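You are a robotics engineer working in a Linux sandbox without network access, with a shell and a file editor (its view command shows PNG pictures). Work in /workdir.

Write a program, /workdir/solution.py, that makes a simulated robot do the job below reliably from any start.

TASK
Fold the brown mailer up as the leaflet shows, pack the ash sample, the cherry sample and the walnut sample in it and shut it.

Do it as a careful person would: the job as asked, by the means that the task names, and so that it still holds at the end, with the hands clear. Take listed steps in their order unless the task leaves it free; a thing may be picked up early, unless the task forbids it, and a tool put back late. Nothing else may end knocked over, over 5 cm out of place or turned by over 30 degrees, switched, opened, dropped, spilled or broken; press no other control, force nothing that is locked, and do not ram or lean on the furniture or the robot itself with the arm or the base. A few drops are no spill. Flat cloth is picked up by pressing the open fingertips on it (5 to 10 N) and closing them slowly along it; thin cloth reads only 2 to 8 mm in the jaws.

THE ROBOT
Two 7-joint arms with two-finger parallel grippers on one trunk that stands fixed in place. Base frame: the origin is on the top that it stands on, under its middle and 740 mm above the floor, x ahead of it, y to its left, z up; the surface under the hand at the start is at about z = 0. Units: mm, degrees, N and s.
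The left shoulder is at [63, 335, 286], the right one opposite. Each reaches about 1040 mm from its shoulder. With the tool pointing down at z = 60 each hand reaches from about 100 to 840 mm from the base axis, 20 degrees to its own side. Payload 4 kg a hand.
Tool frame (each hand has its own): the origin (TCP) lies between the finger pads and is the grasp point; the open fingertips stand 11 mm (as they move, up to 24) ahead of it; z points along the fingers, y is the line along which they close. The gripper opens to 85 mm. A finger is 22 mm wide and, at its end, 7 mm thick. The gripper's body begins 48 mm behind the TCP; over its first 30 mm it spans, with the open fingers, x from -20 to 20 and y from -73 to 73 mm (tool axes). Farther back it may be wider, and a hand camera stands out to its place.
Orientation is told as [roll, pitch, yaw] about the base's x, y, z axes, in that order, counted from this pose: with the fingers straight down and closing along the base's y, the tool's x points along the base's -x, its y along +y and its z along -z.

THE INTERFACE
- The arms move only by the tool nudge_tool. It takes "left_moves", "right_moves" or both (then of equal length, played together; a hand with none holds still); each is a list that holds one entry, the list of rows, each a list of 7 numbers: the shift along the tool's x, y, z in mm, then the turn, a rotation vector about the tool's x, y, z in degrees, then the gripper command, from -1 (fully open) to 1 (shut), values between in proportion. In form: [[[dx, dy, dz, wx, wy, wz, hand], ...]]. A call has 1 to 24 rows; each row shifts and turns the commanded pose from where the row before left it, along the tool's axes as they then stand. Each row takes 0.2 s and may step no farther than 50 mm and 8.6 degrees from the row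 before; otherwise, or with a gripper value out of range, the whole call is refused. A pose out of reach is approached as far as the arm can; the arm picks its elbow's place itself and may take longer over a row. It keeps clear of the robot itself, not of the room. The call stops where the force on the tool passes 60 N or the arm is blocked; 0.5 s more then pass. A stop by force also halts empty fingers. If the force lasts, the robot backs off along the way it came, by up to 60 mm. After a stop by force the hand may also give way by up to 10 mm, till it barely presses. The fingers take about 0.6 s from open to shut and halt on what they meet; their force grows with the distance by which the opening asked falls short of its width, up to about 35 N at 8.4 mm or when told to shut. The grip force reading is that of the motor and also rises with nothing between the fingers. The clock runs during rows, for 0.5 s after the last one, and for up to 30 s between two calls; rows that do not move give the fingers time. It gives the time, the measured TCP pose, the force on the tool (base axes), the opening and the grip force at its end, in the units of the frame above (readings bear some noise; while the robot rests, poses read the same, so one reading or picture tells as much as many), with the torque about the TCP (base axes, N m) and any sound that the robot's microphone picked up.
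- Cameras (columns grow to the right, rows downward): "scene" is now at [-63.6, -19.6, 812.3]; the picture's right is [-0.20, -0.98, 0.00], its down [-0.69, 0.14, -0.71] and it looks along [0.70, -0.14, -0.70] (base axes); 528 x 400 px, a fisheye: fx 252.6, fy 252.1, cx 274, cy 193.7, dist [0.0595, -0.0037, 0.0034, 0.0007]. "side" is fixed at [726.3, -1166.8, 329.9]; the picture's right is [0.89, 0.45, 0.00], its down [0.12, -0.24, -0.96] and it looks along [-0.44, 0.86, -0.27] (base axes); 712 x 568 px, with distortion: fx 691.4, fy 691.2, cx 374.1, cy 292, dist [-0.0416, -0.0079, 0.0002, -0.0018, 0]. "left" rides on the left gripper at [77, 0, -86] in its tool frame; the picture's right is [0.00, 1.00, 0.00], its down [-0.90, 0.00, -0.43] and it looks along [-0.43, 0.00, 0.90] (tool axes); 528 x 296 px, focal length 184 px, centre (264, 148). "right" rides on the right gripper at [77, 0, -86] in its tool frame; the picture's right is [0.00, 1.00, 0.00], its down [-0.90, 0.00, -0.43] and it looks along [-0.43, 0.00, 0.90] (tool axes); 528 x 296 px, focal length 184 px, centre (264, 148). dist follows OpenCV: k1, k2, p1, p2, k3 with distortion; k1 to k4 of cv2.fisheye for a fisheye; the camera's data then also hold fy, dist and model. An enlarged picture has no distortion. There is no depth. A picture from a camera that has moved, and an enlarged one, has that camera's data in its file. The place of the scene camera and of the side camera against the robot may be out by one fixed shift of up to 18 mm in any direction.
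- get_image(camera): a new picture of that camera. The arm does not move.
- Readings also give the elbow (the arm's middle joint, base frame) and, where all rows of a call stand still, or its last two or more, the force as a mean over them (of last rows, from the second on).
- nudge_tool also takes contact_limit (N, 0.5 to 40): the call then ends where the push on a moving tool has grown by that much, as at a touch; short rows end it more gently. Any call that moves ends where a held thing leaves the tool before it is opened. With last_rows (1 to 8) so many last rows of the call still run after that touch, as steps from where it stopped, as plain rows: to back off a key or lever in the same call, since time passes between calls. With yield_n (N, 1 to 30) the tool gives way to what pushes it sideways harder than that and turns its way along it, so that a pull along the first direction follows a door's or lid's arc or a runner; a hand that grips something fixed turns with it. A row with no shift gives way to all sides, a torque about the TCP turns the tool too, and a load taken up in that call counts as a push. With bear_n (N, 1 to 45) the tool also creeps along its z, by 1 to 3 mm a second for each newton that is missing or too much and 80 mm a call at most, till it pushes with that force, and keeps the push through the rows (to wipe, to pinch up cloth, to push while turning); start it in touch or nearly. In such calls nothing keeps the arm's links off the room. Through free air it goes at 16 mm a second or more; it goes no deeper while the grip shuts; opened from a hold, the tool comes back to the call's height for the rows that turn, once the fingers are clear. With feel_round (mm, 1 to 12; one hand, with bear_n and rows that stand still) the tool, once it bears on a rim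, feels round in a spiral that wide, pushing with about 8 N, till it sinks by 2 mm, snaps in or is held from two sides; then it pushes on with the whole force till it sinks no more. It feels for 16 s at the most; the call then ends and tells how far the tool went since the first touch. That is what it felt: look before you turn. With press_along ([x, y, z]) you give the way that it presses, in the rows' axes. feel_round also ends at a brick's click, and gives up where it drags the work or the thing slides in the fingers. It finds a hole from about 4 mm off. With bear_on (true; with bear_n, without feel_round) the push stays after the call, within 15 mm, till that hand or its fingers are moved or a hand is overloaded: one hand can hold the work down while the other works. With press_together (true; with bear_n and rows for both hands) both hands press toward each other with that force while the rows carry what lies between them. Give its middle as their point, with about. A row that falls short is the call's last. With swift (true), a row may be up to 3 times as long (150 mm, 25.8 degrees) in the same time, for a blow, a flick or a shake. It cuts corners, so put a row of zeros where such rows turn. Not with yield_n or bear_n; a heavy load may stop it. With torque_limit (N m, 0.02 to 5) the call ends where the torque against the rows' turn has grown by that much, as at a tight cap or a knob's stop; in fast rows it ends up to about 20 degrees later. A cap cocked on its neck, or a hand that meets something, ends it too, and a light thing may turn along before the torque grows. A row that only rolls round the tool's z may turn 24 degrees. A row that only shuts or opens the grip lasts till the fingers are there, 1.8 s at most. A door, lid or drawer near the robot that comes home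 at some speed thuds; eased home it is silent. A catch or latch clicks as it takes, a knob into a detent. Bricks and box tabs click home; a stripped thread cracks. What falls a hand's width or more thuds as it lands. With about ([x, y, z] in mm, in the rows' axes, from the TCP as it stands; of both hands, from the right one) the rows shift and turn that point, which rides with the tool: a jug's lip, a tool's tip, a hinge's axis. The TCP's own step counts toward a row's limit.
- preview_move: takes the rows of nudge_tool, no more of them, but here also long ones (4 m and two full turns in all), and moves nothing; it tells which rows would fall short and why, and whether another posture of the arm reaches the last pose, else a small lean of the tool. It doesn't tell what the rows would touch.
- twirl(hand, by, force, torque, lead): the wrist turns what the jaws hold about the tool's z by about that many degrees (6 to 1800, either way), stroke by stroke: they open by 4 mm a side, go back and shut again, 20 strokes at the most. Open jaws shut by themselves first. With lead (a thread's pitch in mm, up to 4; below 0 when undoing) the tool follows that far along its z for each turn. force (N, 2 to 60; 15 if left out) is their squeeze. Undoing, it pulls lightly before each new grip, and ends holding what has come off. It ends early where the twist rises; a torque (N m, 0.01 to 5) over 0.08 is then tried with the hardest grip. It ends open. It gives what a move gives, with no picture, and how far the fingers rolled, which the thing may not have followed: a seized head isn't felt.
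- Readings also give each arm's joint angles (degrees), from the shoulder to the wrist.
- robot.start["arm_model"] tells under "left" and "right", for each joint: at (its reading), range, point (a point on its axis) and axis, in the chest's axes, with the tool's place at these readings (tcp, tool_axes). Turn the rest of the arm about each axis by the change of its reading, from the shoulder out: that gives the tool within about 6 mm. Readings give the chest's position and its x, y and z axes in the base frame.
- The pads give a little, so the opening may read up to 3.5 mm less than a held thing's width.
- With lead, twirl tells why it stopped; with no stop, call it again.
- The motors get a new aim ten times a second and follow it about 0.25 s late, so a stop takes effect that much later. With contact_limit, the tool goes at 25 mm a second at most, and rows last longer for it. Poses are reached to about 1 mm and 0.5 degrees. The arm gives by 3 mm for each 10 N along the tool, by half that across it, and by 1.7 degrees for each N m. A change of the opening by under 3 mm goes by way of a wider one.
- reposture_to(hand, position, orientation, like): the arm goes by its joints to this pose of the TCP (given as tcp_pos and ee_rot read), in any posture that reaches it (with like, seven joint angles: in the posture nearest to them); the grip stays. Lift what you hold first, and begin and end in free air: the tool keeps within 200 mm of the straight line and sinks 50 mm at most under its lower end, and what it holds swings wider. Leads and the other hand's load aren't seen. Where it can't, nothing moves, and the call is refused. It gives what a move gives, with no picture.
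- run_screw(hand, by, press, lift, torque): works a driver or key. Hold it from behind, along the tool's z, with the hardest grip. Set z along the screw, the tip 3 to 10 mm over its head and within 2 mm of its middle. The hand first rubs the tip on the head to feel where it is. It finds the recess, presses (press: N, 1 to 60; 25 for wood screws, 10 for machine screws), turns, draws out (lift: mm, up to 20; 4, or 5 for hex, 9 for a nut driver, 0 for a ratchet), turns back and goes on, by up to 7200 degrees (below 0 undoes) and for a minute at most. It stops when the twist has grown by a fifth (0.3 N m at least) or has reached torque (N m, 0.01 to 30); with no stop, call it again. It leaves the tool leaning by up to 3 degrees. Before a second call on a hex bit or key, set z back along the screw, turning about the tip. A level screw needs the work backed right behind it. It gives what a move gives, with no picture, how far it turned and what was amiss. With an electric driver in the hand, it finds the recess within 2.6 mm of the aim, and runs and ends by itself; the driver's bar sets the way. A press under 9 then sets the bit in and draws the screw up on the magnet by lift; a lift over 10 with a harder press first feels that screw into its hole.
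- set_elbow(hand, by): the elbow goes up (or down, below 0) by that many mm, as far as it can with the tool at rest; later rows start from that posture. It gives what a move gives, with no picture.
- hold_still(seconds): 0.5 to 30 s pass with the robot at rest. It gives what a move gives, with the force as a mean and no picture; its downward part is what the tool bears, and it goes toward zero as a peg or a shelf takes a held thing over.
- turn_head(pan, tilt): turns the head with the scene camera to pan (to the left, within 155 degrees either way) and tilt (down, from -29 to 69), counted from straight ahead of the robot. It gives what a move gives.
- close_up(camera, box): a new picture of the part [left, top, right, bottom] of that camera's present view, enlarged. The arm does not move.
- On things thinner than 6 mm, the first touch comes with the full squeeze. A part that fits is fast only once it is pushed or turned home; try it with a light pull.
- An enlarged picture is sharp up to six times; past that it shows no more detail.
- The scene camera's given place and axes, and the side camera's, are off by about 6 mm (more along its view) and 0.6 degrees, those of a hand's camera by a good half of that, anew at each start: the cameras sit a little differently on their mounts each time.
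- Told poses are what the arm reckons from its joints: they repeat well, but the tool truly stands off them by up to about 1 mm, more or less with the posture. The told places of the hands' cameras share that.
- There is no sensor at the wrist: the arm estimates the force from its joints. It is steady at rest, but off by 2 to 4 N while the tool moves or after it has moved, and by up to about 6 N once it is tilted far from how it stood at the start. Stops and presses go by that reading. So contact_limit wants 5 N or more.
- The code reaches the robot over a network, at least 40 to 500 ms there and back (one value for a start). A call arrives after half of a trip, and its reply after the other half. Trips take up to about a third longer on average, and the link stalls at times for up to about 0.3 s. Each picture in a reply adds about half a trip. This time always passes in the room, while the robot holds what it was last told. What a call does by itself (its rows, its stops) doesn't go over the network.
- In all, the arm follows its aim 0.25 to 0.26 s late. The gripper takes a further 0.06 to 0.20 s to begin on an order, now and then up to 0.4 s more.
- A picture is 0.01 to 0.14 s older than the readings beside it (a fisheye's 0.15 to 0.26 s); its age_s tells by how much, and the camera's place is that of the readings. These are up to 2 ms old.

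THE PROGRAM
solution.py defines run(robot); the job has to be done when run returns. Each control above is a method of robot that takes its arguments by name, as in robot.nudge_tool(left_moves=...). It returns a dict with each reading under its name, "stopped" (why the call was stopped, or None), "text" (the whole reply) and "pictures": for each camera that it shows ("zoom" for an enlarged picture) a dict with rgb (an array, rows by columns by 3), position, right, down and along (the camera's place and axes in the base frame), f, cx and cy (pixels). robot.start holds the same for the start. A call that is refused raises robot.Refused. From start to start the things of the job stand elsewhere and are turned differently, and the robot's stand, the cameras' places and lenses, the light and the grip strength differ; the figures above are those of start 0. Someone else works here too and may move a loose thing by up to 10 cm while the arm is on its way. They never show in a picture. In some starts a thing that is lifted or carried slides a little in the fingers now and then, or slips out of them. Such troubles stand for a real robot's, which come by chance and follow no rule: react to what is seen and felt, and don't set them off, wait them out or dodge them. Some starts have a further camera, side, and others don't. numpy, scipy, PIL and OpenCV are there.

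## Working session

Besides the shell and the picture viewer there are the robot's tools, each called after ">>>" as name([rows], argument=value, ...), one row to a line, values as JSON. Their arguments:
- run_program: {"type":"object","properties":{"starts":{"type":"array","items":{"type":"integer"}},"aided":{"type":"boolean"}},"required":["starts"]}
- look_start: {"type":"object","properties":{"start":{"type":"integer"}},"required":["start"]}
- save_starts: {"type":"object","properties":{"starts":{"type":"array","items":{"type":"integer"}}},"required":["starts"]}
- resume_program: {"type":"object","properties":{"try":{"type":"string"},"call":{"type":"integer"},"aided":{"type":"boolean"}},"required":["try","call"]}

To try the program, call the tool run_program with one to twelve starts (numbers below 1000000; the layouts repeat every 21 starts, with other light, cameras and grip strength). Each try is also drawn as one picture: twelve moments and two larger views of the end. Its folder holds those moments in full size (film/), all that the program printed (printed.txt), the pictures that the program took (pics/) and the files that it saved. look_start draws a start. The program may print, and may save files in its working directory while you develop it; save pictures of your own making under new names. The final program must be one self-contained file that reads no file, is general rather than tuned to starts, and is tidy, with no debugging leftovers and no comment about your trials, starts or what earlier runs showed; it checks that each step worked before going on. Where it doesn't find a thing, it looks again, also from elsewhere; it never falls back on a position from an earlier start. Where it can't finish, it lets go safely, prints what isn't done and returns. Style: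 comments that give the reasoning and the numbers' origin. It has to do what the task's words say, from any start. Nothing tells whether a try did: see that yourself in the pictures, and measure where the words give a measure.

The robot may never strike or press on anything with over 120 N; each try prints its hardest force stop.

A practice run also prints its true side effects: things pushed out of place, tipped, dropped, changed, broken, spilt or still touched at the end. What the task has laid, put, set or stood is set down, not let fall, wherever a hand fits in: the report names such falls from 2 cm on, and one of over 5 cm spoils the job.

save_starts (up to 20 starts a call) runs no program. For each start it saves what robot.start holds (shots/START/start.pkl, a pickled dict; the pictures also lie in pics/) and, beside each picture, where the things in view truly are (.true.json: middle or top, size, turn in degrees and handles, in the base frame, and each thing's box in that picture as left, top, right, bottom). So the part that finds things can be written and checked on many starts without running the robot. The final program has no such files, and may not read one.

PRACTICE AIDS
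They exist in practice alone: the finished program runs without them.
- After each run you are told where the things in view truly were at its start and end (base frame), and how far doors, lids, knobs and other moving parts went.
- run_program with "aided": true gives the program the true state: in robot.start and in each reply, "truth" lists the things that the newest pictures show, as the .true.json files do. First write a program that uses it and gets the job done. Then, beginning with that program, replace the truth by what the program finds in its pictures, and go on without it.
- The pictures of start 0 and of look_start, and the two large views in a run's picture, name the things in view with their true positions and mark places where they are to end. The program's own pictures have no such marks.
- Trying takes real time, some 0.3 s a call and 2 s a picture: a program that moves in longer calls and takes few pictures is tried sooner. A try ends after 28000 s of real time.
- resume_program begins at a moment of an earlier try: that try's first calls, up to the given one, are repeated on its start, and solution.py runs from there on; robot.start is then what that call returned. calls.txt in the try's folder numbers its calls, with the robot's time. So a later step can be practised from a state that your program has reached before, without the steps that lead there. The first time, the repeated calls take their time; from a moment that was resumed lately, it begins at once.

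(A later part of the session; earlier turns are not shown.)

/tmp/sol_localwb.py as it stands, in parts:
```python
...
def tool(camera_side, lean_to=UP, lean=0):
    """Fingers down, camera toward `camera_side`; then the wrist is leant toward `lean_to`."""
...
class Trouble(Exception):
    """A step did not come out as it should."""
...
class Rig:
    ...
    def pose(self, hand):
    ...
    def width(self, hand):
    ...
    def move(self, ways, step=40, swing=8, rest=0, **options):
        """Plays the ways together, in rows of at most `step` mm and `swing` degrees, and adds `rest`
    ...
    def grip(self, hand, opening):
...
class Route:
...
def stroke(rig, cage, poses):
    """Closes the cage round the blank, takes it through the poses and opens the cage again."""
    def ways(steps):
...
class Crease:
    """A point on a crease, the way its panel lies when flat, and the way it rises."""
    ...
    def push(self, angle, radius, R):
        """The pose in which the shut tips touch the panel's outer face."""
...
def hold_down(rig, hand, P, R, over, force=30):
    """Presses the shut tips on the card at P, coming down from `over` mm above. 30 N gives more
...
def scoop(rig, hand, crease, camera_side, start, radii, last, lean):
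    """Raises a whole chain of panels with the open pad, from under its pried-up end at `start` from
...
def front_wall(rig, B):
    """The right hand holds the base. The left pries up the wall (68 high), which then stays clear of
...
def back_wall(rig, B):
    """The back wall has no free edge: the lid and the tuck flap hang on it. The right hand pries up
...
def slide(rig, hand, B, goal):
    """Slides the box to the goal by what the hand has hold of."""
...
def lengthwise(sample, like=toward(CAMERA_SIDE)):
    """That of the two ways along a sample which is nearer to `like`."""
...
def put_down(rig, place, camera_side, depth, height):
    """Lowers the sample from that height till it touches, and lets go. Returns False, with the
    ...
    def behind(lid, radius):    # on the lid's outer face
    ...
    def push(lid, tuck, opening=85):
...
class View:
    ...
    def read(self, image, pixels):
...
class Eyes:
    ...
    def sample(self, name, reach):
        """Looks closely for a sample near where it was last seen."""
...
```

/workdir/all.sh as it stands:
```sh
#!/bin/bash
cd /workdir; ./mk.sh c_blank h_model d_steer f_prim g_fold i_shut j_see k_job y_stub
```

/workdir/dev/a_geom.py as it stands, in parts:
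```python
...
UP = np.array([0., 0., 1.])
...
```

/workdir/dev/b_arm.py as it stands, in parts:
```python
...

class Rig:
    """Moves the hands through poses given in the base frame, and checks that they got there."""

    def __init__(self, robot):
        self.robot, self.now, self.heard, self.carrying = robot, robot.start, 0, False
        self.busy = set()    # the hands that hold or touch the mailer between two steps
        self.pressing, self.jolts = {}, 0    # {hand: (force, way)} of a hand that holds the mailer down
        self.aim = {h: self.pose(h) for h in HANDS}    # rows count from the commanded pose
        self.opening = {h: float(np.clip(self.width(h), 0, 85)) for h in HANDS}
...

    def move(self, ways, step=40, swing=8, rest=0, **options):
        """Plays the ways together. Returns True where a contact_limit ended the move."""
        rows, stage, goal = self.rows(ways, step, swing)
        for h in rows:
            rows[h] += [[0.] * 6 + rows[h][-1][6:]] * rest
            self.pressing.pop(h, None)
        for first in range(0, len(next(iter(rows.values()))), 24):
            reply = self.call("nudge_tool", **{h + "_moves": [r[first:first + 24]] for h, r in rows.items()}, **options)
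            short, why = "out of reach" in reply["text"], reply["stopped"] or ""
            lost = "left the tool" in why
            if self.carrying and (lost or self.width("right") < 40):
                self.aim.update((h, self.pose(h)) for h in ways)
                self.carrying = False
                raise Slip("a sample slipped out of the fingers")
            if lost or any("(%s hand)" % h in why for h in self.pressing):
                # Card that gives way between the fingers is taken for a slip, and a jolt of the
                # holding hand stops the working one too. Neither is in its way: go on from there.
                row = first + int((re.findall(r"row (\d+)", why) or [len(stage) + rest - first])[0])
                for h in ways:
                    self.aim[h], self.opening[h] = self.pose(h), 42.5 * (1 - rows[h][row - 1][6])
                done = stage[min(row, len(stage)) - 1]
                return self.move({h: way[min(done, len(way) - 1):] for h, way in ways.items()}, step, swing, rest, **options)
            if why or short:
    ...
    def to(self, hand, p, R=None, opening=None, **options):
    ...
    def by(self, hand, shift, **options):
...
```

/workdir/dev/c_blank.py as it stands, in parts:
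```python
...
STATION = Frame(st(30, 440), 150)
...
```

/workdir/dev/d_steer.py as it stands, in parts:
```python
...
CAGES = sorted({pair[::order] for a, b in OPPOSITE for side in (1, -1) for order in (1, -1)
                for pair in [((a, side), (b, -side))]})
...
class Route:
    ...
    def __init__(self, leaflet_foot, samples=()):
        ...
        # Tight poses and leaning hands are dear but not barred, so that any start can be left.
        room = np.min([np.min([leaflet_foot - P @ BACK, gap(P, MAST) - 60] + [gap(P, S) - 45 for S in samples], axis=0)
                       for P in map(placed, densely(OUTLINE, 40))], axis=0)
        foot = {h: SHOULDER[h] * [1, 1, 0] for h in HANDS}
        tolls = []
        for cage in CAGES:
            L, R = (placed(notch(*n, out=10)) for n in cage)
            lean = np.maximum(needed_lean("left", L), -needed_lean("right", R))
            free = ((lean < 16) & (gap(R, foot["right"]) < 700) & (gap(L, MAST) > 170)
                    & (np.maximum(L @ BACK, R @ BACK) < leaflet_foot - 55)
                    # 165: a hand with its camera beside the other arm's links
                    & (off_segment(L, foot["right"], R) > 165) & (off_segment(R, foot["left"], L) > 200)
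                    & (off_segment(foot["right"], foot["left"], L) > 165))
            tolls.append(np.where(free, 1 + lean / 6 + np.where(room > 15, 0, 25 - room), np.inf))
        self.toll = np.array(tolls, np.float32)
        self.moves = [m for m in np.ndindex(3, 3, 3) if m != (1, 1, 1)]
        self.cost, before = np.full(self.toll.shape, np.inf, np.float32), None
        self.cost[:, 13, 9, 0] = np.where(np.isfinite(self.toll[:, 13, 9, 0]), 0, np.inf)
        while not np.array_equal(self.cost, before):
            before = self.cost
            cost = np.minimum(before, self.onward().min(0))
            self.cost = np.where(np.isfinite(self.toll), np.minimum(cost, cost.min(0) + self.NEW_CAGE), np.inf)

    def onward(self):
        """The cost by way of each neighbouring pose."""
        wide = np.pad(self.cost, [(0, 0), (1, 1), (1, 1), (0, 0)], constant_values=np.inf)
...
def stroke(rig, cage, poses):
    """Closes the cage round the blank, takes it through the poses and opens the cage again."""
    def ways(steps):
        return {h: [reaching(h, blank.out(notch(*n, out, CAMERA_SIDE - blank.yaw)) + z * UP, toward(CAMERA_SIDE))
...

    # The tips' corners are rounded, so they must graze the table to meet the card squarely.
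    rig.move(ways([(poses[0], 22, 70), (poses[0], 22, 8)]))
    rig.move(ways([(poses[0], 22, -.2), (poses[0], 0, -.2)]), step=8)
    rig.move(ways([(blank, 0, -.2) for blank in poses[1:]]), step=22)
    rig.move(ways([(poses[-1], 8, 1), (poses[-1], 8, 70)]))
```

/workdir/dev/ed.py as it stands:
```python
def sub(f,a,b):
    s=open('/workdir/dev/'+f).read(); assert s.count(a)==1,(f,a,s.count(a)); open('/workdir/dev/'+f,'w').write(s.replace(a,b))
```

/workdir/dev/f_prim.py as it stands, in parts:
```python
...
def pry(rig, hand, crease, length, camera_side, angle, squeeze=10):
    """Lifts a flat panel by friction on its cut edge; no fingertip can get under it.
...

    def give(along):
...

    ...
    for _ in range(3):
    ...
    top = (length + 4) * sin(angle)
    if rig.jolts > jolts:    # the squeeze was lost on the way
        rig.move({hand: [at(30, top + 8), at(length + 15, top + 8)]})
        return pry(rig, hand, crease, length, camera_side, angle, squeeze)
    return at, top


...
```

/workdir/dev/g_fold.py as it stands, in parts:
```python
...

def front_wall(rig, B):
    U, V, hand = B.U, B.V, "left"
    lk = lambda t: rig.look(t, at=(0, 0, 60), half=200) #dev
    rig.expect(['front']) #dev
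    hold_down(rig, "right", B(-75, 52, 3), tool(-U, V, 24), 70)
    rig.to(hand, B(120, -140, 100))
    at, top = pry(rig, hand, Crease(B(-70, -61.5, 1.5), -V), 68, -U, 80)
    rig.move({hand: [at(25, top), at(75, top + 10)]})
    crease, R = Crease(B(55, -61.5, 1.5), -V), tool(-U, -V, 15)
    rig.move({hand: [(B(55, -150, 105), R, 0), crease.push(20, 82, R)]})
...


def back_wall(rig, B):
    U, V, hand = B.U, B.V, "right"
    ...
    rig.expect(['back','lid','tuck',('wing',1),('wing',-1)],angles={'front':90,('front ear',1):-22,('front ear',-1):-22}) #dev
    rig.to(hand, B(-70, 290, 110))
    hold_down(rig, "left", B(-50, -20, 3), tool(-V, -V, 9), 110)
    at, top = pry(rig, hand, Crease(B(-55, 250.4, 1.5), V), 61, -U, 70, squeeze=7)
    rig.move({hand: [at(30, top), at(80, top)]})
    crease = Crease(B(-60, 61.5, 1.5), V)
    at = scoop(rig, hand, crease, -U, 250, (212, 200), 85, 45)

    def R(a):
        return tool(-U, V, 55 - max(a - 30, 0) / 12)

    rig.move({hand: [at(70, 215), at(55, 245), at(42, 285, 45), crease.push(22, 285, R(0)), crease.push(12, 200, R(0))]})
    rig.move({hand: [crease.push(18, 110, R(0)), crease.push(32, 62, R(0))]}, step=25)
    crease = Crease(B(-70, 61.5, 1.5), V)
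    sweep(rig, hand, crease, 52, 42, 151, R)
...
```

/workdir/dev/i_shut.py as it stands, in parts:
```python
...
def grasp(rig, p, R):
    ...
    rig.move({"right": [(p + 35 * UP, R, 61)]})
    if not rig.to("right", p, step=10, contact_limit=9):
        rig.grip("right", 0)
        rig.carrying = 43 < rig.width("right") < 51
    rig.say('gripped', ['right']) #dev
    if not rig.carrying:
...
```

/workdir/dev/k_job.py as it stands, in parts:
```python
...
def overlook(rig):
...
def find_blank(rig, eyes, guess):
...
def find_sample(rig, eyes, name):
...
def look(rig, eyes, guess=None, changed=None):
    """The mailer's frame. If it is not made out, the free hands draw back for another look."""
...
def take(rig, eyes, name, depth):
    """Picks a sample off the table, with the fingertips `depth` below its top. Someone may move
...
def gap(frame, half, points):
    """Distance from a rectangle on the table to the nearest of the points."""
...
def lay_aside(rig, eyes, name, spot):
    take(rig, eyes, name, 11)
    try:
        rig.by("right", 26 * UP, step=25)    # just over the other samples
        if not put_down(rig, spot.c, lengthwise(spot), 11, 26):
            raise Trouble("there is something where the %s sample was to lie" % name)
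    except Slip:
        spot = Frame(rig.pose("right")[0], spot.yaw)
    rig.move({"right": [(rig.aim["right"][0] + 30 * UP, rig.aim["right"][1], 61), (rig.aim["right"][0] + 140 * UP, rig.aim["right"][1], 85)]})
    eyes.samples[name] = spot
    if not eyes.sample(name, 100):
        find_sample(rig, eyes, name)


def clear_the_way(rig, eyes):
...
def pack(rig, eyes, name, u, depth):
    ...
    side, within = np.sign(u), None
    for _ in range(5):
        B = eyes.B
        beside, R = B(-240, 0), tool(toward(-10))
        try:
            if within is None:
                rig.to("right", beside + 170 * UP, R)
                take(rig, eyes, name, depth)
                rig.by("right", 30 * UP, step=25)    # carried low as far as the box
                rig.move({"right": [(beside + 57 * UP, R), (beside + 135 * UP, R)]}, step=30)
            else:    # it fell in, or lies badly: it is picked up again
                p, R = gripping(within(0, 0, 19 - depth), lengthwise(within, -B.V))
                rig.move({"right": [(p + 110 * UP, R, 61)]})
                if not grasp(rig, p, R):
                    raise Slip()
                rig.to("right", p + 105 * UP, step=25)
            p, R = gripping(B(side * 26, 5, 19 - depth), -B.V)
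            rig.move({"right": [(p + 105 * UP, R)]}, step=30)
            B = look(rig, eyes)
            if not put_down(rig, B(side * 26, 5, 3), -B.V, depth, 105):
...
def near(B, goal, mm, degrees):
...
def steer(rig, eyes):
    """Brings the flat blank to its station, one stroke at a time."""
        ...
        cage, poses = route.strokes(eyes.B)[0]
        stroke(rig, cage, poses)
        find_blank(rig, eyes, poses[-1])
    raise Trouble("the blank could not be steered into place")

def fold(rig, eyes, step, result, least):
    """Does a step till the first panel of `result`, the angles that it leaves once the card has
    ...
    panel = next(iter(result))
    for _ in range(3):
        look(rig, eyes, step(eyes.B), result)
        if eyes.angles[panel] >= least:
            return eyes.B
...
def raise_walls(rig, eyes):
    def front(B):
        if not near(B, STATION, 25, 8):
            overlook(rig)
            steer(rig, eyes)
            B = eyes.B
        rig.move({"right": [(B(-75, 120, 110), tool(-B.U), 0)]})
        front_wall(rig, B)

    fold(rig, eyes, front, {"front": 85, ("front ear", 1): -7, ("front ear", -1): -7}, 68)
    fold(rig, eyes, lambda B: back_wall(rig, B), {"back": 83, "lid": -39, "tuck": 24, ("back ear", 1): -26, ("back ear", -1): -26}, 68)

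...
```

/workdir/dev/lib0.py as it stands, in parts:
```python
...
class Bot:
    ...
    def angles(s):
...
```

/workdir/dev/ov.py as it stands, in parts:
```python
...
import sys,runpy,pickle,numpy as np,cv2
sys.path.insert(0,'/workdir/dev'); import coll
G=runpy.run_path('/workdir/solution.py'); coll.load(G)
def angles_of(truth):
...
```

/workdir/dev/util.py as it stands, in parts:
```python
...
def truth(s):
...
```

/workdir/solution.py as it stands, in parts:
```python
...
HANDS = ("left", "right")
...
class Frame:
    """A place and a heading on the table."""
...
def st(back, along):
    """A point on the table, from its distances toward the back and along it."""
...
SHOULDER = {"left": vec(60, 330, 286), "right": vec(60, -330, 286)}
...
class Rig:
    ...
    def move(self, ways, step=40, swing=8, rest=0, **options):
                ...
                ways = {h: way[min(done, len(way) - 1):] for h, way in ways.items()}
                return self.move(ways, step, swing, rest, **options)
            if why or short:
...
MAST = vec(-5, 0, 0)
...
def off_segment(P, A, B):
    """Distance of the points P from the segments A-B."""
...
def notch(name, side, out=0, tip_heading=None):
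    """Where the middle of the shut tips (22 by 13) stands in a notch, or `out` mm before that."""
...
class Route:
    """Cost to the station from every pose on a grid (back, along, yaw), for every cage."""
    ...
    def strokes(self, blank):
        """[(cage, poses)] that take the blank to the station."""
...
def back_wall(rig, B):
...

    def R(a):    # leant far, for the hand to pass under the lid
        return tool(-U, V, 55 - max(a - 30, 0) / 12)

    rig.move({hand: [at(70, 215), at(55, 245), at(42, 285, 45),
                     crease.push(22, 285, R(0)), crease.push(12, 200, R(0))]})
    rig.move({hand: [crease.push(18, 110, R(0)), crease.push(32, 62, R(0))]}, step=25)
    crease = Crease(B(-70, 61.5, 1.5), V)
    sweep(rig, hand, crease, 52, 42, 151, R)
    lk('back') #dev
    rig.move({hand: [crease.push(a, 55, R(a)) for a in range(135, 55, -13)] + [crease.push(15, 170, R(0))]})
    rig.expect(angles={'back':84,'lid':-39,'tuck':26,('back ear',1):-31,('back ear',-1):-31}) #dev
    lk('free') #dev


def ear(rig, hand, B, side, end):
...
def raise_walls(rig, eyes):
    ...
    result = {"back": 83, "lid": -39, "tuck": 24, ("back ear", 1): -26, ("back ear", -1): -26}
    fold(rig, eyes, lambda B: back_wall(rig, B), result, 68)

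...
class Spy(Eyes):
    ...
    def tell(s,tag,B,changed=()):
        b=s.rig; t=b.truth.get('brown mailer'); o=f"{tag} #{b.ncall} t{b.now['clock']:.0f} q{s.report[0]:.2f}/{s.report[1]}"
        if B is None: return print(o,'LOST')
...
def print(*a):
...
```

View /workdir/runs/066_start131/film.png

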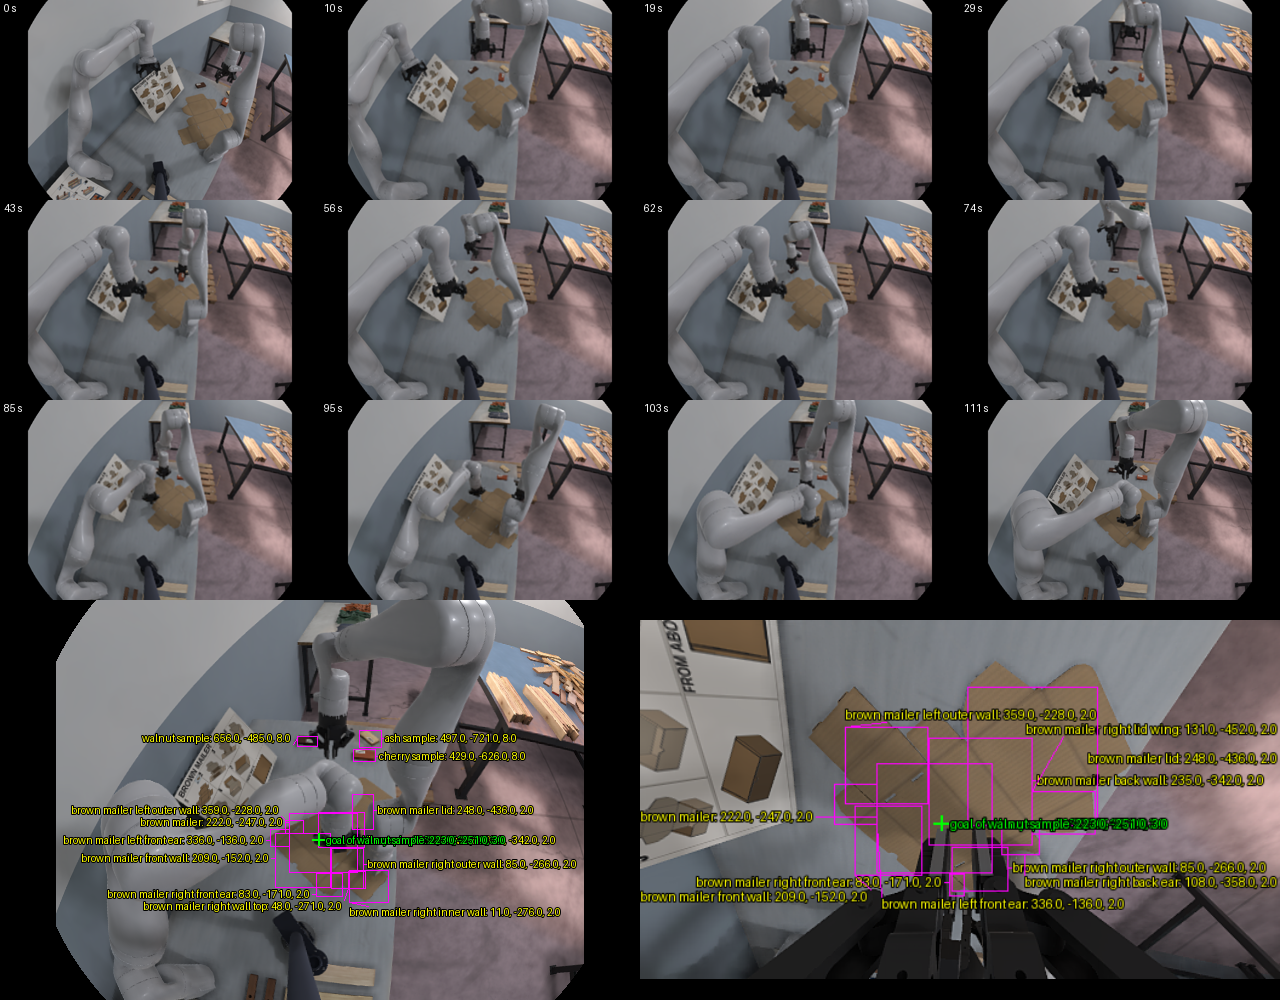

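```bash
cd /workdir && cat > /tmp/qa.py <<'E'
import runpy,sys,pickle,numpy as np,glob,re
sys.path.insert(0,'/workdir/dev'); from util import truth
G=runpy.run_path('/workdir/solution.py'); globals().update({k:v for k,v in G.items() if not k.startswith('__') and k!='print'})
foot={h:SHOULDER[h]*[1,1,0] for h in HANDS}
r=Route(230)
def rep(B):
    out=[]
    for cage,poses in r.strokes(B):
        L=np.array([p.out(notch(*cage[0],o)) for p in poses for o in (0,22)]); R=np.array([p.out(notch(*cage[1],o)) for p in poses for o in (0,22)])
        out.append('%s%+d/%s%+d n%d mast%.0f Lfoot%.0f'%(*cage[0],*cage[1],len(poses),off_segment(MAST,foot['left'],L).min(),np.linalg.norm(L-foot['right'],axis=1).min()))
    return ' | '.join(out)
print('131:',rep(Frame(st(-17,332),-172.3)))
for n in range(21):
    t=truth(n if n<20 else 104)['brown mailer']; print(n,rep(Frame(t['centre'],t['yaw'])))
E
python3 /tmp/qa.py
```

```text
131: front+1/back-1 n7 mast44 Lfoot135
0 tuck-1/wing+1 n12 mast174 Lfoot264 | front-1/tuck+1 n14 mast122 Lfoot186 | front+1/tuck-1 n3 mast123 Lfoot166
1 back-1/front+1 n8 mast164 Lfoot207 | front-1/tuck+1 n13 mast165 Lfoot216 | front+1/tuck-1 n3 mast123 Lfoot166
2 front-1/tuck+1 n14 mast152 Lfoot295 | front+1/tuck-1 n3 mast123 Lfoot166
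3 back+1/front-1 n15 mast144 Lfoot192 | front+1/back-1 n6 mast169 Lfoot249
4 front+1/back-1 n10 mast169 Lfoot249
5 wing-1/tuck+1 n15 mast192 Lfoot307 | front+1/back-1 n6 mast63 Lfoot164
6 wing-1/tuck+1 n16 mast192 Lfoot313 | front+1/back-1 n6 mast63 Lfoot164
7 tuck-1/front+1 n5 mast126 Lfoot177 | wing+1/front-1 n11 mast158 Lfoot197 | front+1/back-1 n10 mast169 Lfoot249
8 wing-1/front+1 n9 mast174 Lfoot227 | front-1/tuck+1 n14 mast141 Lfoot183 | front+1/tuck-1 n3 mast123 Lfoot166
9 wing-1/wing+1 n9 mast182 Lfoot245 | front-1/tuck+1 n12 mast167 Lfoot233 | front+1/tuck-1 n3 mast123 Lfoot166
10 back+1/front-1 n13 mast144 Lfoot192 | front+1/back-1 n6 mast169 Lfoot249
11 wing-1/wing+1 n10 mast188 Lfoot256 | front-1/tuck+1 n12 mast167 Lfoot233 | front+1/tuck-1 n3 mast123 Lfoot166
12 wing-1/front+1 n9 mast166 Lfoot213 | front-1/tuck+1 n14 mast137 Lfoot182 | front+1/tuck-1 n3 mast123 Lfoot166
13 tuck-1/wing+1 n9 mast193 Lfoot267 | front-1/tuck+1 n14 mast132 Lfoot182 | front+1/tuck-1 n3 mast123 Lfoot166
14 wing-1/wing+1 n10 mast185 Lfoot252 | front-1/tuck+1 n12 mast167 Lfoot233 | front+1/tuck-1 n3 mast123 Lfoot166
15 back+1/front-1 n11 mast151 Lfoot207 | front+1/back-1 n6 mast169 Lfoot249
16 wing-1/wing+1 n6 mast212 Lfoot317 | front-1/tuck+1 n13 mast165 Lfoot224 | front+1/tuck-1 n3 mast123 Lfoot166
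17 front-1/tuck+1 n5 mast231 Lfoot381 | front+1/tuck-1 n3 mast123 Lfoot166
18 tuck-1/wing+1 n10 mast207 Lfoot303 | front-1/tuck+1 n14 mast127 Lfoot183 | front+1/tuck-1 n3 mast123 Lfoot166
19 tuck-1/wing+1 n11 mast190 Lfoot271 | front-1/tuck+1 n14 mast132 Lfoot182 | front+1/tuck-1 n3 mast123 Lfoot166
20 wing-1/wing+1 n10 mast176 Lfoot233 | front-1/tuck+1 n12 mast167 Lfoot233 | front+1/tuck-1 n3 mast123 Lfoot166
```

```bash
cd /workdir && grep -n "STOP\|jolts [1-9]" runs/066_start124/log.txt runs/066_start140/log.txt | cut -c1-330 | head -20; echo; sed -n '/raise_walls/,/close_side/p' runs/066_start124/log.txt | cut -c1-200 | head -40; echo; grep -h "back=" runs/05[5-9]*/log.txt runs/06*/log.txt | grep "^raise_walls" | sed 's/.* bac=\([0-9]*\).*bac:\([0-9]*\).*/\1 \2/' | head -5; grep -h "^raise_walls" runs/05[5-9]*/log.txt runs/06*/log.txt | grep -o "\(fro\|bac\)=[0-9]*.* \(fro\|bac\):[0-9]*" | sed 's/ .* / /' | sort | uniq -c
```

```text
runs/066_start124/log.txt:43:press jolts 1 #126 t192 l -55.2 -22.3 27.8 F 8.1 -4.7 26.4 w0.0
runs/066_start124/log.txt:44:   STOP #127 nudge_tool stopped in row 10 (left hand): the force on the tool passed its limit at 60 N (the readings are from after the stop); the commanded pose is now the measured one 
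runs/066_start124/log.txt:52:press jolts 1 #152 t248 l 64.5 -8.7 27.6 F 7.6 -7.8 29.7 w0.0
runs/066_start124/log.txt:63:press jolts 3 #189 t340 l 63.7 -10.3 27.8 F 8.6 -7.1 29.1 w0.0
runs/066_start124/log.txt:64:   STOP #190 nudge_tool stopped in row 3 (right hand): the held thing left the tool; the commanded pose is now the measured one 
runs/066_start124/log.txt:65:press jolts 3 #190 t340 l 63.7 -10.3 27.8 F 8.6 -7.1 29.1 w0.0
runs/066_start124/log.txt:66:   STOP #191 nudge_tool stopped in row 15 (right hand): the force on the tool passed its limit at 64 N (the readings are from after the stop); the commanded pose is now the measured one 
runs/066_start140/log.txt:15:   STOP #46 nudge_tool stopped in row 3 (right hand): the force on the tool changed by as much as was asked; the commanded pose now lies on the row's line, as far along as the tool got 
runs/066_start140/log.txt:51:press jolts 1 #179 t218 l -55.6 -22.7 26.9 F 8.5 -6.9 25.7 w0.0
runs/066_start140/log.txt:52:   STOP #180 nudge_tool stopped in row 10 (left hand): the force on the tool passed its limit at 60 N (the readings are from after the stop); the commanded pose is now the measured one 
runs/066_start140/log.txt:55:press jolts 2 #186 t229 l -60.3 -22.0 26.9 F 8.8 -7.1 26.5 w0.0
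runs/066_start140/log.txt:56:   STOP #187 nudge_tool stopped in row 10 (left hand): the force on the tool passed its limit at 60 N (the readings are from after the stop); the commanded pose is now the measured one 
runs/066_start140/log.txt:63:press jolts 2 #212 t281 l 65.5 -8.1 26.7 F 9.7 -6.7 28.9 w0.0
runs/066_start140/log.txt:75:   STOP #251 nudge_tool stopped in row 12 (right hand): the held thing left the tool; the commanded pose is now the measured one 
runs/066_start140/log.txt:76:   STOP #252 nudge_tool stopped in row 9 (right hand): the held thing left the tool; the commanded pose is now the measured one 
runs/066_start140/log.txt:77:   STOP #253 nudge_tool stopped in row 8 (right hand): the held thing left the tool; the commanded pose is now the measured one 
runs/066_start140/log.txt:78:   STOP #254 nudge_tool stopped in row 8 (right hand): the held thing left the tool; the commanded pose is now the measured one 
runs/066_start140/log.txt:79:   STOP #255 nudge_tool stopped in row 9 (right hand): the held thing left the tool; the commanded pose is now the measured one 
runs/066_start140/log.txt:80:   STOP #256 nudge_tool stopped in row 9 (right hand): the held thing left the tool; the commanded pose is now the measured one 
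runs/066_start140/log.txt:81:   STOP #257 nudge_tool stopped in row 8 (right hand): the held thing left the tool; the commanded pose is now the measured one 

raise_walls #119 t173 q0.93/311 at 25 439 151.0 fro=86 +frea=-9 -frea=-9 | err 1.9 1.1 -0.0 fro:86 +frea:-9 -frea:-9
press jolts 0 #123 t184 l -52.1 -22.6 27.8 F 7.1 -2.9 26.1 w0.0
edge give 6.2 shift 0.0 #125 t188 r -55.9 287.9 23.4 F 1.5 11.3 1.4 w51.4
press jolts 1 #126 t192 l -55.2 -22.3 27.8 F 8.1 -4.7 26.4 w0.0
   STOP #127 nudge_tool stopped in row 10 (left hand): the force on the tool passed its limit at 60 N (the readings are from after the stop); the commanded pose is now the measured one 
lifted give 0.1 #128 t195 r -54.4 247.1 76.1 F 0.9 -0.2 -0.1 w50.0
edge give 5.9 shift -5.6 #132 t200 r -55.5 282.0 23.3 F 2.8 13.1 1.7 w51.4
lifted give 0.2 #133 t205 r -54.7 241.8 76.1 F 1.0 0.1 0.1 w50.0
short 6.5 #140 t224 r -71.0 36.8 51.2 F -3.3 4.5 19.4 w0.0
short 2.2 #141 t225 r -70.7 34.3 48.7 F -2.8 6.0 24.3 w0.0
short 0.0 #142 t226 r -70.9 33.3 47.2 F -3.2 4.8 24.7 w0.0
raise_walls #147 t239 q0.87/289 at 35 444 150.9 bac=78 lid=-37 tuc=18 +baea=-5 -baea=-5 | err 1.7 1.8 -0.1 bac:76 lid:-34 tuc:15 -baea:-4
press jolts 1 #152 t248 l 64.5 -8.7 27.6 F 7.6 -7.8 29.7 w0.0
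close_side #156 t249 q0.86/238 at 35 443 151.1  | err 1.3 2.5 0.1 

      1 bac=74 bac:73
      1 bac=78 bac:76
      1 bac=80 bac:83
      1 bac=81 bac:80
      1 bac=81 bac:83
      4 bac=82 bac:82
      5 bac=83 bac:83
      6 bac=83 bac:84
      1 bac=84 bac:83
      1 bac=84 bac:84
      1 bac=85 bac:83
      3 bac=85 bac:85
      1 fro=81 fro:80
      3 fro=85 fro:84
      4 fro=85 fro:85
     14 fro=86 fro:85
      4 fro=86 fro:86
      1 fro=87 fro:86
```

```bash
cd /workdir && sed -n '/^pack/,$p' runs/066_start111/log.txt | cut -c1-220 | head -30; grep -n "Slip\|left the tool" runs/066_start111/log.txt | cut -c1-200; ls runs/066_start111/film; ls runs/066_start111/pics | tail -5
```

```text
pack #308 t523 q0.99/341 at 45 480 119.1  | err 1.1 -0.9 0.1 +to:90 +in:90
    locate ash sure 0.37 share 0.25
    locate cherry sure 0.11 share 0.00
    locate walnut sure 0.10 share 0.00
   contents {} []
    locate ash sure 0.85 share 0.64
   sample ash #312 -101 737 27 off 104 err 4.8
    locate ash sure 0.87 share 0.64
   sample ash #314 -104 737 26 off 3 err 2.0
    locate ash sure 0.87 share 0.64
   sample ash #316 -105 737 25 off 1 err 1.4
   STOP #318 nudge_tool stopped in row 4 (right hand): the force on the tool changed by as much as was asked; the commanded pose now lies on the row's line, as far along as the tool got 
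gripped #318 t535 r -288.8 76.1 34.5 F 2.9 2.3 1.5 w61.2
    locate ash sure 0.86 share 0.58
   sample ash #322 -105 736 26 off 1 err 2.0
   STOP #324 nudge_tool stopped in row 4 (right hand): the force on the tool changed by as much as was asked; the commanded pose now lies on the row's line, as far along as the tool got 
gripped #324 t542 r -287.9 76.5 35.2 F 1.2 1.6 1.2 w61.2
    locate ash sure 0.85 share 0.61
   sample ash #328 -105 736 27 off 0 err 1.2
   STOP #330 nudge_tool stopped in row 4 (right hand): the force on the tool changed by as much as was asked; the commanded pose now lies on the row's line, as far along as the tool got 
gripped #330 t549 r -288.1 76.9 34.4 F 2.2 1.2 1.3 w61.2
    locate ash sure 0.84 share 0.50
   sample ash #334 -114 736 30 off 8 err 7.8
   STOP #336 nudge_tool stopped in row 4 (right hand): the force on the tool changed by as much as was asked; the commanded pose now lies on the row's line, as far along as the tool got 
gripped #336 t556 r -290.1 85.1 34.9 F 1.2 1.6 2.2 w61.2
    locate ash sure 0.86 share 0.67
   sample ash #340 -106 738 29 off 8 err 1.5
   STOP #342 nudge_tool stopped in row 4 (right hand): the force on the tool changed by as much as was asked; the commanded pose now lies on the row's line, as far along as the tool got 
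gripped #342 t563 r -289.6 76.9 34.5 F 2.3 1.0 3.6 w61.5
    locate ash sure 0.86 share 0.58
15:   STOP #45 nudge_tool stopped in row 3 (right hand): the held thing left the tool; the commanded pose is now the measured one 
118:   STOP #304 nudge_tool stopped in row 8 (right hand): the held thing left the tool; the commanded pose is now the measured one 
00_0s.png
01_24s.png
02_48s.png
03_83s.png
04_107s.png
05_137s.png
06_179s.png
07_235s.png
08_298s.png
09_425s.png
10_526s.png
11_622s.png
415_zoom.png
421_zoom.json
421_zoom.png
427_zoom.json
427_zoom.png
```

View /workdir/runs/066_start111/pics/421_zoom.png

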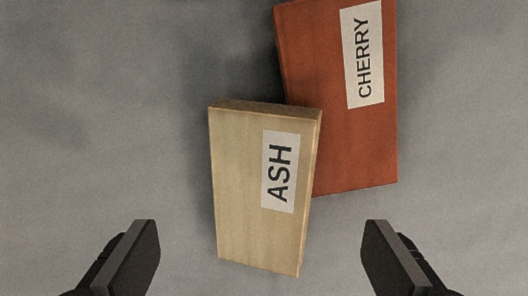

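```bash
cd /workdir && sed -n '44,70p' runs/066_start124/log.txt | cut -c1-220; echo; sed -n '50,76p' runs/066_start140/log.txt | cut -c1-220; grep -h "lifted give" runs/06*/log.txt | awk '{print $3}' | paste - - - - | head -30
```

```text
   STOP #127 nudge_tool stopped in row 10 (left hand): the force on the tool passed its limit at 60 N (the readings are from after the stop); the commanded pose is now the measured one 
lifted give 0.1 #128 t195 r -54.4 247.1 76.1 F 0.9 -0.2 -0.1 w50.0
edge give 5.9 shift -5.6 #132 t200 r -55.5 282.0 23.3 F 2.8 13.1 1.7 w51.4
lifted give 0.2 #133 t205 r -54.7 241.8 76.1 F 1.0 0.1 0.1 w50.0
short 6.5 #140 t224 r -71.0 36.8 51.2 F -3.3 4.5 19.4 w0.0
short 2.2 #141 t225 r -70.7 34.3 48.7 F -2.8 6.0 24.3 w0.0
short 0.0 #142 t226 r -70.9 33.3 47.2 F -3.2 4.8 24.7 w0.0
raise_walls #147 t239 q0.87/289 at 35 444 150.9 bac=78 lid=-37 tuc=18 +baea=-5 -baea=-5 | err 1.7 1.8 -0.1 bac:76 lid:-34 tuc:15 -baea:-4
press jolts 1 #152 t248 l 64.5 -8.7 27.6 F 7.6 -7.8 29.7 w0.0
close_side #156 t249 q0.86/238 at 35 443 151.1  | err 1.3 2.5 0.1 
short -0.2 #160 t263 r -75.9 24.7 36.6 F 0.1 0.5 2.3 w0.0
close_side #165 t275 q0.90/214 at 34 444 151.1 -baea=90 bac=72 | err 2.2 2.2 0.1 bac:71 -baea:90
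short 0.0 #170 t290 r -78.6 -27.9 36.5 F -0.8 1.0 4.9 w0.0
close_side #175 t303 q0.90/254 at 34 445 150.9 -frea=90 fro=79 | err 1.6 2.0 -0.1 fro:80 -frea:90
edge give 8.5 shift 0.0 #177 t309 r -222.7 1.2 24.2 F -11.5 0.8 -0.4 w51.4
lifted give 4.9 #178 t314 r -179.3 1.4 87.4 F -4.8 2.0 6.9 w50.7
roll #184 t330 r -98.0 0.7 77.2 F -0.6 0.8 6.5 w46.2
roll #185 t332 r -97.1 0.5 74.8 F 2.8 1.4 18.8 w31.8
close_side #188 t332 q0.89/220 at 33 447 150.8 -ou=90 -to=10 -in=127 | err 0.2 2.9 -0.2 -ou:90 -to:15 -in:112
press jolts 3 #189 t340 l 63.7 -10.3 27.8 F 8.6 -7.1 29.1 w0.0
   STOP #190 nudge_tool stopped in row 3 (right hand): the held thing left the tool; the commanded pose is now the measured one 
press jolts 3 #190 t340 l 63.7 -10.3 27.8 F 8.6 -7.1 29.1 w0.0
   STOP #191 nudge_tool stopped in row 15 (right hand): the force on the tool passed its limit at 64 N (the readings are from after the stop); the commanded pose is now the measured one 
Traceback (most recent call last):
  File "solution.py", line 1882, in do
    stage(rig, eyes)
    ~~~~~^^^^^^^^^^^

edge give 7.2 shift 0.0 #178 t214 r -55.6 288.9 22.0 F -0.9 13.5 1.7 w51.5
press jolts 1 #179 t218 l -55.6 -22.7 26.9 F 8.5 -6.9 25.7 w0.0
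   STOP #180 nudge_tool stopped in row 10 (left hand): the force on the tool passed its limit at 60 N (the readings are from after the stop); the commanded pose is now the measured one 
lifted give -0.0 #181 t221 r -55.1 246.8 76.1 F -0.3 -1.3 -1.4 w50.0
edge give 6.0 shift -6.4 #185 t226 r -55.9 281.3 22.8 F 1.2 11.8 1.3 w51.5
press jolts 2 #186 t229 l -60.3 -22.0 26.9 F 8.8 -7.1 26.5 w0.0
   STOP #187 nudge_tool stopped in row 10 (left hand): the force on the tool passed its limit at 60 N (the readings are from after the stop); the commanded pose is now the measured one 
lifted give 0.1 #188 t232 r -55.0 240.8 76.1 F -0.7 -1.5 -1.6 w50.0
edge give 5.9 shift -13.1 #193 t238 r -55.7 274.5 22.9 F 1.2 11.2 1.8 w51.5
lifted give 3.8 #194 t243 r -56.9 236.7 79.1 F 0.1 6.0 6.5 w51.2
short 7.8 #201 t261 r -71.4 37.6 51.9 F -3.6 8.3 15.7 w0.0
short 1.0 #202 t262 r -71.4 33.9 47.7 F -5.0 7.4 18.9 w0.0
raise_walls #207 t275 q0.88/290 at 40 447 151.4 bac=74 lid=-33 tuc=27 +baea=-1 -baea=-1 | err 0.9 1.4 0.4 bac:73 lid:-31 tuc:24 -baea:-1
press jolts 2 #212 t281 l 65.5 -8.1 26.7 F 9.7 -6.7 28.9 w0.0
close_side #216 t284 q0.94/249 at 40 446 151.5  | err 1.3 1.0 0.5 
short 1.5 #220 t297 r -76.1 23.2 37.9 F -1.2 -2.9 1.8 w0.0
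short -0.8 #221 t298 r -75.2 24.6 37.4 F -2.0 -2.6 1.5 w0.0
close_side #226 t310 q0.92/224 at 39 447 151.5 -baea=90 bac=67 | err 1.5 1.5 -0.5 bac:67 -baea:88
short -0.5 #231 t324 r -79.4 -28.8 37.7 F -3.0 -2.1 1.1 w0.0
close_side #236 t336 q0.93/252 at 39 448 151.5 -frea=90 fro=79 | err 1.0 1.2 -0.5 fro:80 -frea:90
edge give 8.1 shift 0.0 #238 t342 r -222.2 -1.0 24.6 F -14.1 -0.8 2.5 w51.5
lifted give 4.1 #239 t346 r -177.7 -1.0 87.0 F -5.1 -0.6 6.2 w50.8
roll #245 t361 r -97.9 -1.0 78.5 F -4.2 -2.3 1.2 w46.5
roll #246 t363 r -96.3 -1.1 77.2 F 1.2 2.6 21.6 w32.8
close_side #249 t363 q0.90/228 at 39 449 151.5 -ou=90 -to=10 -in=127 | err 0.7 0.9 -0.5 -ou:90 -to:12 -in:108
   STOP #251 nudge_tool stopped in row 12 (right hand): the held thing left the tool; the commanded pose is now the measured one 
   STOP #252 nudge_tool stopped in row 9 (right hand): the held thing left the tool; the commanded pose is now the measured one 
5.8	0.5	4.5	3.5
6.5	6.1	5.1	5.1
5.3	5.5	4.7	3.5
5.6	0.9	4.2	3.4
5.7	5.3	4.4	0.6
6.1	5.0	5.0	3.5
5.6	0.8	4.6	0.9
5.3	5.2	4.5	3.4
5.9	5.3	4.8	3.6
6.1	4.4	4.5	4.2
6.0	5.5	4.6	3.4
0.1	6.3	4.9	1.0
5.7	5.6	4.8	1.2
6.1	1.6	5.4	0.8
5.9	0.1	0.2	4.9
6.2	5.1	5.0	3.6
5.0	-0.0	0.1	3.8
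4.1	5.9	0.9	5.1
3.6	5.5	0.7	4.8
3.3	6.0	4.7	4.3
1.1	6.0	5.4	4.3
3.4			
```

```bash
cd /workdir && cp -r dev dev_bak_0930 && cat dev/ed.py && cat > /tmp/e1.py <<'E'
def sub(f,a,b):
    p='/workdir/dev/'+f+'.py'; t=open(p).read(); assert t.count(a)==1,(f,a,t.count(a)); open(p,'w').write(t.replace(a,b))
# D: bounded going-on
sub('b_arm','''class Rig:''','''class Jolt(Trouble):
    """The holding hand has let the mailer slide."""


class Rig:''')
sub('b_arm','''    def move(self, ways, step=40, swing=8, rest=0, **options):''','''    def move(self, ways, step=40, swing=8, rest=0, restarts=6, **options):''')
sub('b_arm','''            if lost or any("(%s hand)" % h in why for h in self.pressing):''','''            if restarts and (lost or any("(%s hand)" % h in why for h in self.pressing)):''')
sub('b_arm','''                return self.move(ways, step, swing, rest, **options)''','''                return self.move(ways, step, swing, rest, restarts - 1, **options)''')
# C: jolts
sub('f_prim','''    if rig.jolts > jolts:    # the squeeze was lost on the way
        rig.move({hand: [at(30, top + 8), at(length + 15, top + 8)]})
        return pry(rig, hand, crease, length, camera_side, angle, squeeze)
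''','''    rig.fake(hand) #dev
    if rig.jolts > jolts:    # the squeeze has then shoved the mailer along
        rig.move({hand: [at(30, top + 8), at(length + 15, top + 8)]})
        raise Jolt("the mailer slid while a panel was pried up")
''')
sub('g_fold','''def front_wall(rig, B):
    """The right hand holds the base. The left pries up the wall (68 high), which then stays clear of
    the table, and sweeps it over from behind. B is the mailer's frame, here and below."""''','''def front_wall(rig, B, raised):
    """The right hand holds the base. The left pries up the wall (68 high), which then stays clear of
    the table, and sweeps it over from behind. B is the mailer's frame, here and below;
    `raised` is the wall's angle, which a try before may have left."""''')
sub('g_fold','''    rig.to(hand, B(120, -140, 100))
    at, top = pry(rig, hand, Crease(B(-70, -61.5, 1.5), -V), 68, -U, 80)
    rig.move({hand: [at(25, top), at(75, top + 10)]})
''','''    if raised < 45:
        rig.to(hand, B(120, -140, 100))
        at, top = pry(rig, hand, Crease(B(-70, -61.5, 1.5), -V), 68, -U, 80)
        rig.move({hand: [at(25, top), at(75, top + 10)]})
''')
sub('g_fold','''def back_wall(rig, B):''','''def back_wall(rig, B, raised):''')
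sub('g_fold','''    rig.to(hand, B(-70, 290, 110))
    hold_down(rig, "left", B(-50, -20, 3), tool(-V, -V, 9), 110)
    at, top = pry(rig, hand, Crease(B(-55, 250.4, 1.5), V), 61, -U, 70, squeeze=7)
    rig.move({hand: [at(30, top), at(80, top)]})
    crease = Crease(B(-60, 61.5, 1.5), V)
    at = scoop(rig, hand, crease, -U, 250, (212, 200), 85, 45)

    def R(a):    # leant far, for the hand to pass under the lid
        return tool(-U, V, 55 - max(a - 30, 0) / 12)

    rig.move({hand: [at(70, 215), at(55, 245), at(42, 285, 45),
                     crease.push(22, 285, R(0)), crease.push(12, 200, R(0))]})
''','''
    def R(a):    # leant far, for the hand to pass under the lid
        return tool(-U, V, 55 - max(a - 30, 0) / 12)

    crease = Crease(B(-60, 61.5, 1.5), V)
    if raised < 45:    # else the hand is under the lid already
        rig.to(hand, B(-70, 290, 110))
        hold_down(rig, "left", B(-50, -20, 3), tool(-V, -V, 9), 110)
        at, top = pry(rig, hand, Crease(B(-55, 250.4, 1.5), V), 61, -U, 70, squeeze=7)
        rig.move({hand: [at(30, top), at(80, top)]})
        at = scoop(rig, hand, crease, -U, 250, (212, 200), 85, 45)
        rig.move({hand: [at(70, 215), at(55, 245), at(42, 285, 45),
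                         crease.push(22, 285, R(0)), crease.push(12, 200, R(0))]})
''')
sub('k_job','''    for _ in range(3):
        look(rig, eyes, step(eyes.B), result)
        if eyes.angles[panel] >= least:''','''    for _ in range(5):
        moved_to = None
        with suppress(Jolt):
            moved_to = step(eyes.B)
        look(rig, eyes, moved_to, result)
        if eyes.angles[panel] >= least:''')
sub('k_job','''        if not near(B, STATION, 25, 8):
            overlook(rig)
            steer(rig, eyes)
            B = eyes.B
        rig.move({"right": [(B(-75, 120, 110), tool(-B.U), 0)]})
        front_wall(rig, B)

    fold(rig, eyes, front, {"front": 85, ("front ear", 1): -7, ("front ear", -1): -7}, 68)
''','''        if not eyes.angles and not near(B, STATION, 25, 8):
            steer(rig, eyes)
            B = eyes.B
        if "right" not in rig.busy:
            rig.move({"right": [(B(-75, 120, 110), tool(-B.U), 0)]})
        front_wall(rig, B, eyes.angles.get("front", 0))

    # An ear on a wall that leans out by more than some 12 degrees stands too high for the side to roll over.
    fold(rig, eyes, front, {"front": 85, ("front ear", 1): -7, ("front ear", -1): -7}, 79)
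''')
sub('k_job','''    fold(rig, eyes, lambda B: back_wall(rig, B), result, 68)''','''    fold(rig, eyes, lambda B: back_wall(rig, B, eyes.angles.get("back", 0)), result, 79)''')
# B: samples
sub('i_shut','''    if not rig.to("right", p, step=10, contact_limit=9):
        rig.grip("right", 0)
        rig.carrying = 43 < rig.width("right") < 51    # 48, less what the pads give
''','''    if rig.to("right", p, step=10, contact_limit=9):    # it may lie across another, on which a finger stands
        rig.by("right", 3.5 * UP)    # the tips swing 2.6 forward as they shut
    rig.grip("right", 0)
    rig.carrying = 43 < rig.width("right") < 51    # 48, less what the pads give
''')
sub('k_job','''    take(rig, eyes, name, 11)
    try:
        rig.by("right", 26 * UP, step=25)    # just over the other samples
        if not put_down(rig, spot.c, lengthwise(spot), 11, 26):
            raise Trouble("there is something where the %s sample was to lie" % name)
    except Slip:    # it lies below the hand, and the next plan starts from there
        spot = Frame(rig.pose("right")[0], spot.yaw)
    p, R = rig.aim["right"]
    rig.move({"right": [(p + 30 * UP, R, 61), (p + 140 * UP, R, 85)]})
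    eyes.samples[name] = spot
    if not eyes.sample(name, 100):
        find_sample(rig, eyes, name)
''','''    for _ in range(5):
        take(rig, eyes, name, 11)
        try:
            rig.by("right", 26 * UP, step=25)    # just over the other samples
            if not put_down(rig, spot.c, lengthwise(spot), 11, 26):
                raise Trouble("there is something where the %s sample was to lie" % name)
            place = spot
        except Slip:    # it lies below the hand, perhaps on another one, so it is taken up again first
            place = Frame(rig.pose("right")[0], spot.yaw)
        p, R = rig.aim["right"]
        rig.move({"right": [(p + 30 * UP, R, 61), (p + 140 * UP, R, 85)]})
        eyes.samples[name] = place
        if not eyes.sample(name, 100):
            find_sample(rig, eyes, name)
        if place is spot:
            return
    raise Trouble("the %s sample could not be laid aside" % name)
''')
# A: steering
sub('d_steer','''            free = ((lean < 16) & (gap(R, foot["right"]) < 700) & (gap(L, MAST) > 170)
''','''            free = ((lean < 16) & (gap(R, foot["right"]) < 700) & (gap(L, MAST) > 170)
                    & (off_segment(MAST, foot["left"], L) > 100)    # the left elbow beside the head's mast
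''')
sub('d_steer','''        self.moves = [m for m in np.ndindex(3, 3, 3) if m != (1, 1, 1)]
        self.cost,''','''        self.moves = [m for m in np.ndindex(3, 3, 3) if m != (1, 1, 1)]
        self.solve()

    def shun(self, cage):
        """After the arms have fallen short with that cage."""
        self.toll[CAGES.index(cage)] *= 20
        self.solve()

    def solve(self):
        self.cost,''')
sub('d_steer','''    """Closes the cage round the blank, takes it through the poses and opens the cage again."""''','''    """Closes the cage round the blank, takes it through the poses and opens the cage again.
    Returns False if the arms fall short; the hands have then gone back to where they began."""''')
sub('d_steer','''    # The tips' corners are rounded, so they must graze the table to meet the card squarely.
    rig.move(ways([(poses[0], 22, 70), (poses[0], 22, 8)]))
    rig.move(ways([(poses[0], 22, -.2), (poses[0], 0, -.2)]), step=8)
    rig.move(ways([(blank, 0, -.2) for blank in poses[1:]]), step=22)
    rig.move(ways([(poses[-1], 8, 1), (poses[-1], 8, 70)]))
''','''    began = dict(rig.aim)
    try:    # the tips' corners are rounded, so they must graze the table to meet the card squarely
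        rig.move(ways([(poses[0], 22, 70), (poses[0], 22, 8)]))
        rig.move(ways([(poses[0], 22, -.2), (poses[0], 0, -.2)]), step=8)
        rig.move(ways([(blank, 0, -.2) for blank in poses[1:]]), step=22)
        rig.move(ways([(poses[-1], 8, 1), (poses[-1], 8, 70)]))
    except Trouble:
        rig.move({h: [(p + max(50 - p[2], 0) * UP, R), began[h]] for h, (p, R) in rig.aim.items()})
        return False
    return True
''')
sub('k_job','''        stroke(rig, cage, poses)
        find_blank(rig, eyes, poses[-1])
''','''        if stroke(rig, cage, poses):
            find_blank(rig, eyes, poses[-1])
        else:
            route.shun(cage)
            overlook(rig)
            find_blank(rig, eyes, None)
''')
sub('z_dev','''    kept=[]
''','''    kept=[]
    fakes=0
    def fake(s,hand):
        if s.fakes&1: s.jolts+=1; print('   FAKE jolt')
        s.fakes>>=1
''')
E
python3 /tmp/e1.py && grep -n "overlook(rig)" -B3 -A3 dev/k_job.py | sed -n '/def front/,+8p'; ./all.sh; python3 /tmp/qa.py
```

```text
def sub(f,a,b):
    s=open('/workdir/dev/'+f).read(); assert s.count(a)==1,(f,a,s.count(a)); open('/workdir/dev/'+f,'w').write(s.replace(a,b))
131: front-1/tuck+1 n9 mast235 Lfoot362 | front+1/back-1 n3 mast118 Lfoot168
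0 tuck-1/wing+1 n12 mast174 Lfoot264 | front-1/tuck+1 n14 mast122 Lfoot186 | front+1/tuck-1 n3 mast123 Lfoot166
1 back-1/front+1 n8 mast164 Lfoot207 | front-1/tuck+1 n13 mast165 Lfoot216 | front+1/tuck-1 n3 mast123 Lfoot166
2 front-1/tuck+1 n14 mast152 Lfoot295 | front+1/tuck-1 n3 mast123 Lfoot166
3 back+1/front-1 n15 mast144 Lfoot192 | front+1/back-1 n6 mast169 Lfoot249
4 front+1/back-1 n10 mast169 Lfoot249
5 wing-1/tuck+1 n5 mast206 Lfoot307 | front-1/tuck+1 n13 mast151 Lfoot195 | front+1/tuck-1 n3 mast123 Lfoot166
6 back-1/front+1 n3 mast206 Lfoot295 | front-1/tuck+1 n14 mast149 Lfoot197 | front+1/tuck-1 n3 mast123 Lfoot166
7 tuck-1/front+1 n5 mast126 Lfoot177 | wing+1/front-1 n11 mast158 Lfoot197 | front+1/back-1 n10 mast169 Lfoot249
8 wing-1/front+1 n9 mast174 Lfoot227 | front-1/tuck+1 n14 mast141 Lfoot183 | front+1/tuck-1 n3 mast123 Lfoot166
9 wing-1/wing+1 n9 mast182 Lfoot245 | front-1/tuck+1 n12 mast167 Lfoot233 | front+1/tuck-1 n3 mast123 Lfoot166
10 back+1/front-1 n13 mast144 Lfoot192 | front+1/back-1 n6 mast169 Lfoot249
11 wing-1/wing+1 n10 mast188 Lfoot256 | front-1/tuck+1 n12 mast167 Lfoot233 | front+1/tuck-1 n3 mast123 Lfoot166
12 wing-1/front+1 n9 mast166 Lfoot213 | front-1/tuck+1 n14 mast137 Lfoot182 | front+1/tuck-1 n3 mast123 Lfoot166
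13 tuck-1/wing+1 n9 mast193 Lfoot267 | front-1/tuck+1 n14 mast132 Lfoot182 | front+1/tuck-1 n3 mast123 Lfoot166
14 wing-1/wing+1 n10 mast185 Lfoot252 | front-1/tuck+1 n12 mast167 Lfoot233 | front+1/tuck-1 n3 mast123 Lfoot166
15 back+1/front-1 n11 mast151 Lfoot207 | front+1/back-1 n6 mast169 Lfoot249
16 wing-1/wing+1 n6 mast212 Lfoot317 | front-1/tuck+1 n13 mast165 Lfoot224 | front+1/tuck-1 n3 mast123 Lfoot166
17 front-1/tuck+1 n5 mast231 Lfoot381 | front+1/tuck-1 n3 mast123 Lfoot166
18 tuck-1/wing+1 n10 mast207 Lfoot303 | front-1/tuck+1 n14 mast127 Lfoot183 | front+1/tuck-1 n3 mast123 Lfoot166
19 tuck-1/wing+1 n11 mast190 Lfoot271 | front-1/tuck+1 n14 mast132 Lfoot182 | front+1/tuck-1 n3 mast123 Lfoot166
20 wing-1/wing+1 n10 mast176 Lfoot233 | front-1/tuck+1 n12 mast167 Lfoot233 | front+1/tuck-1 n3 mast123 Lfoot166
```

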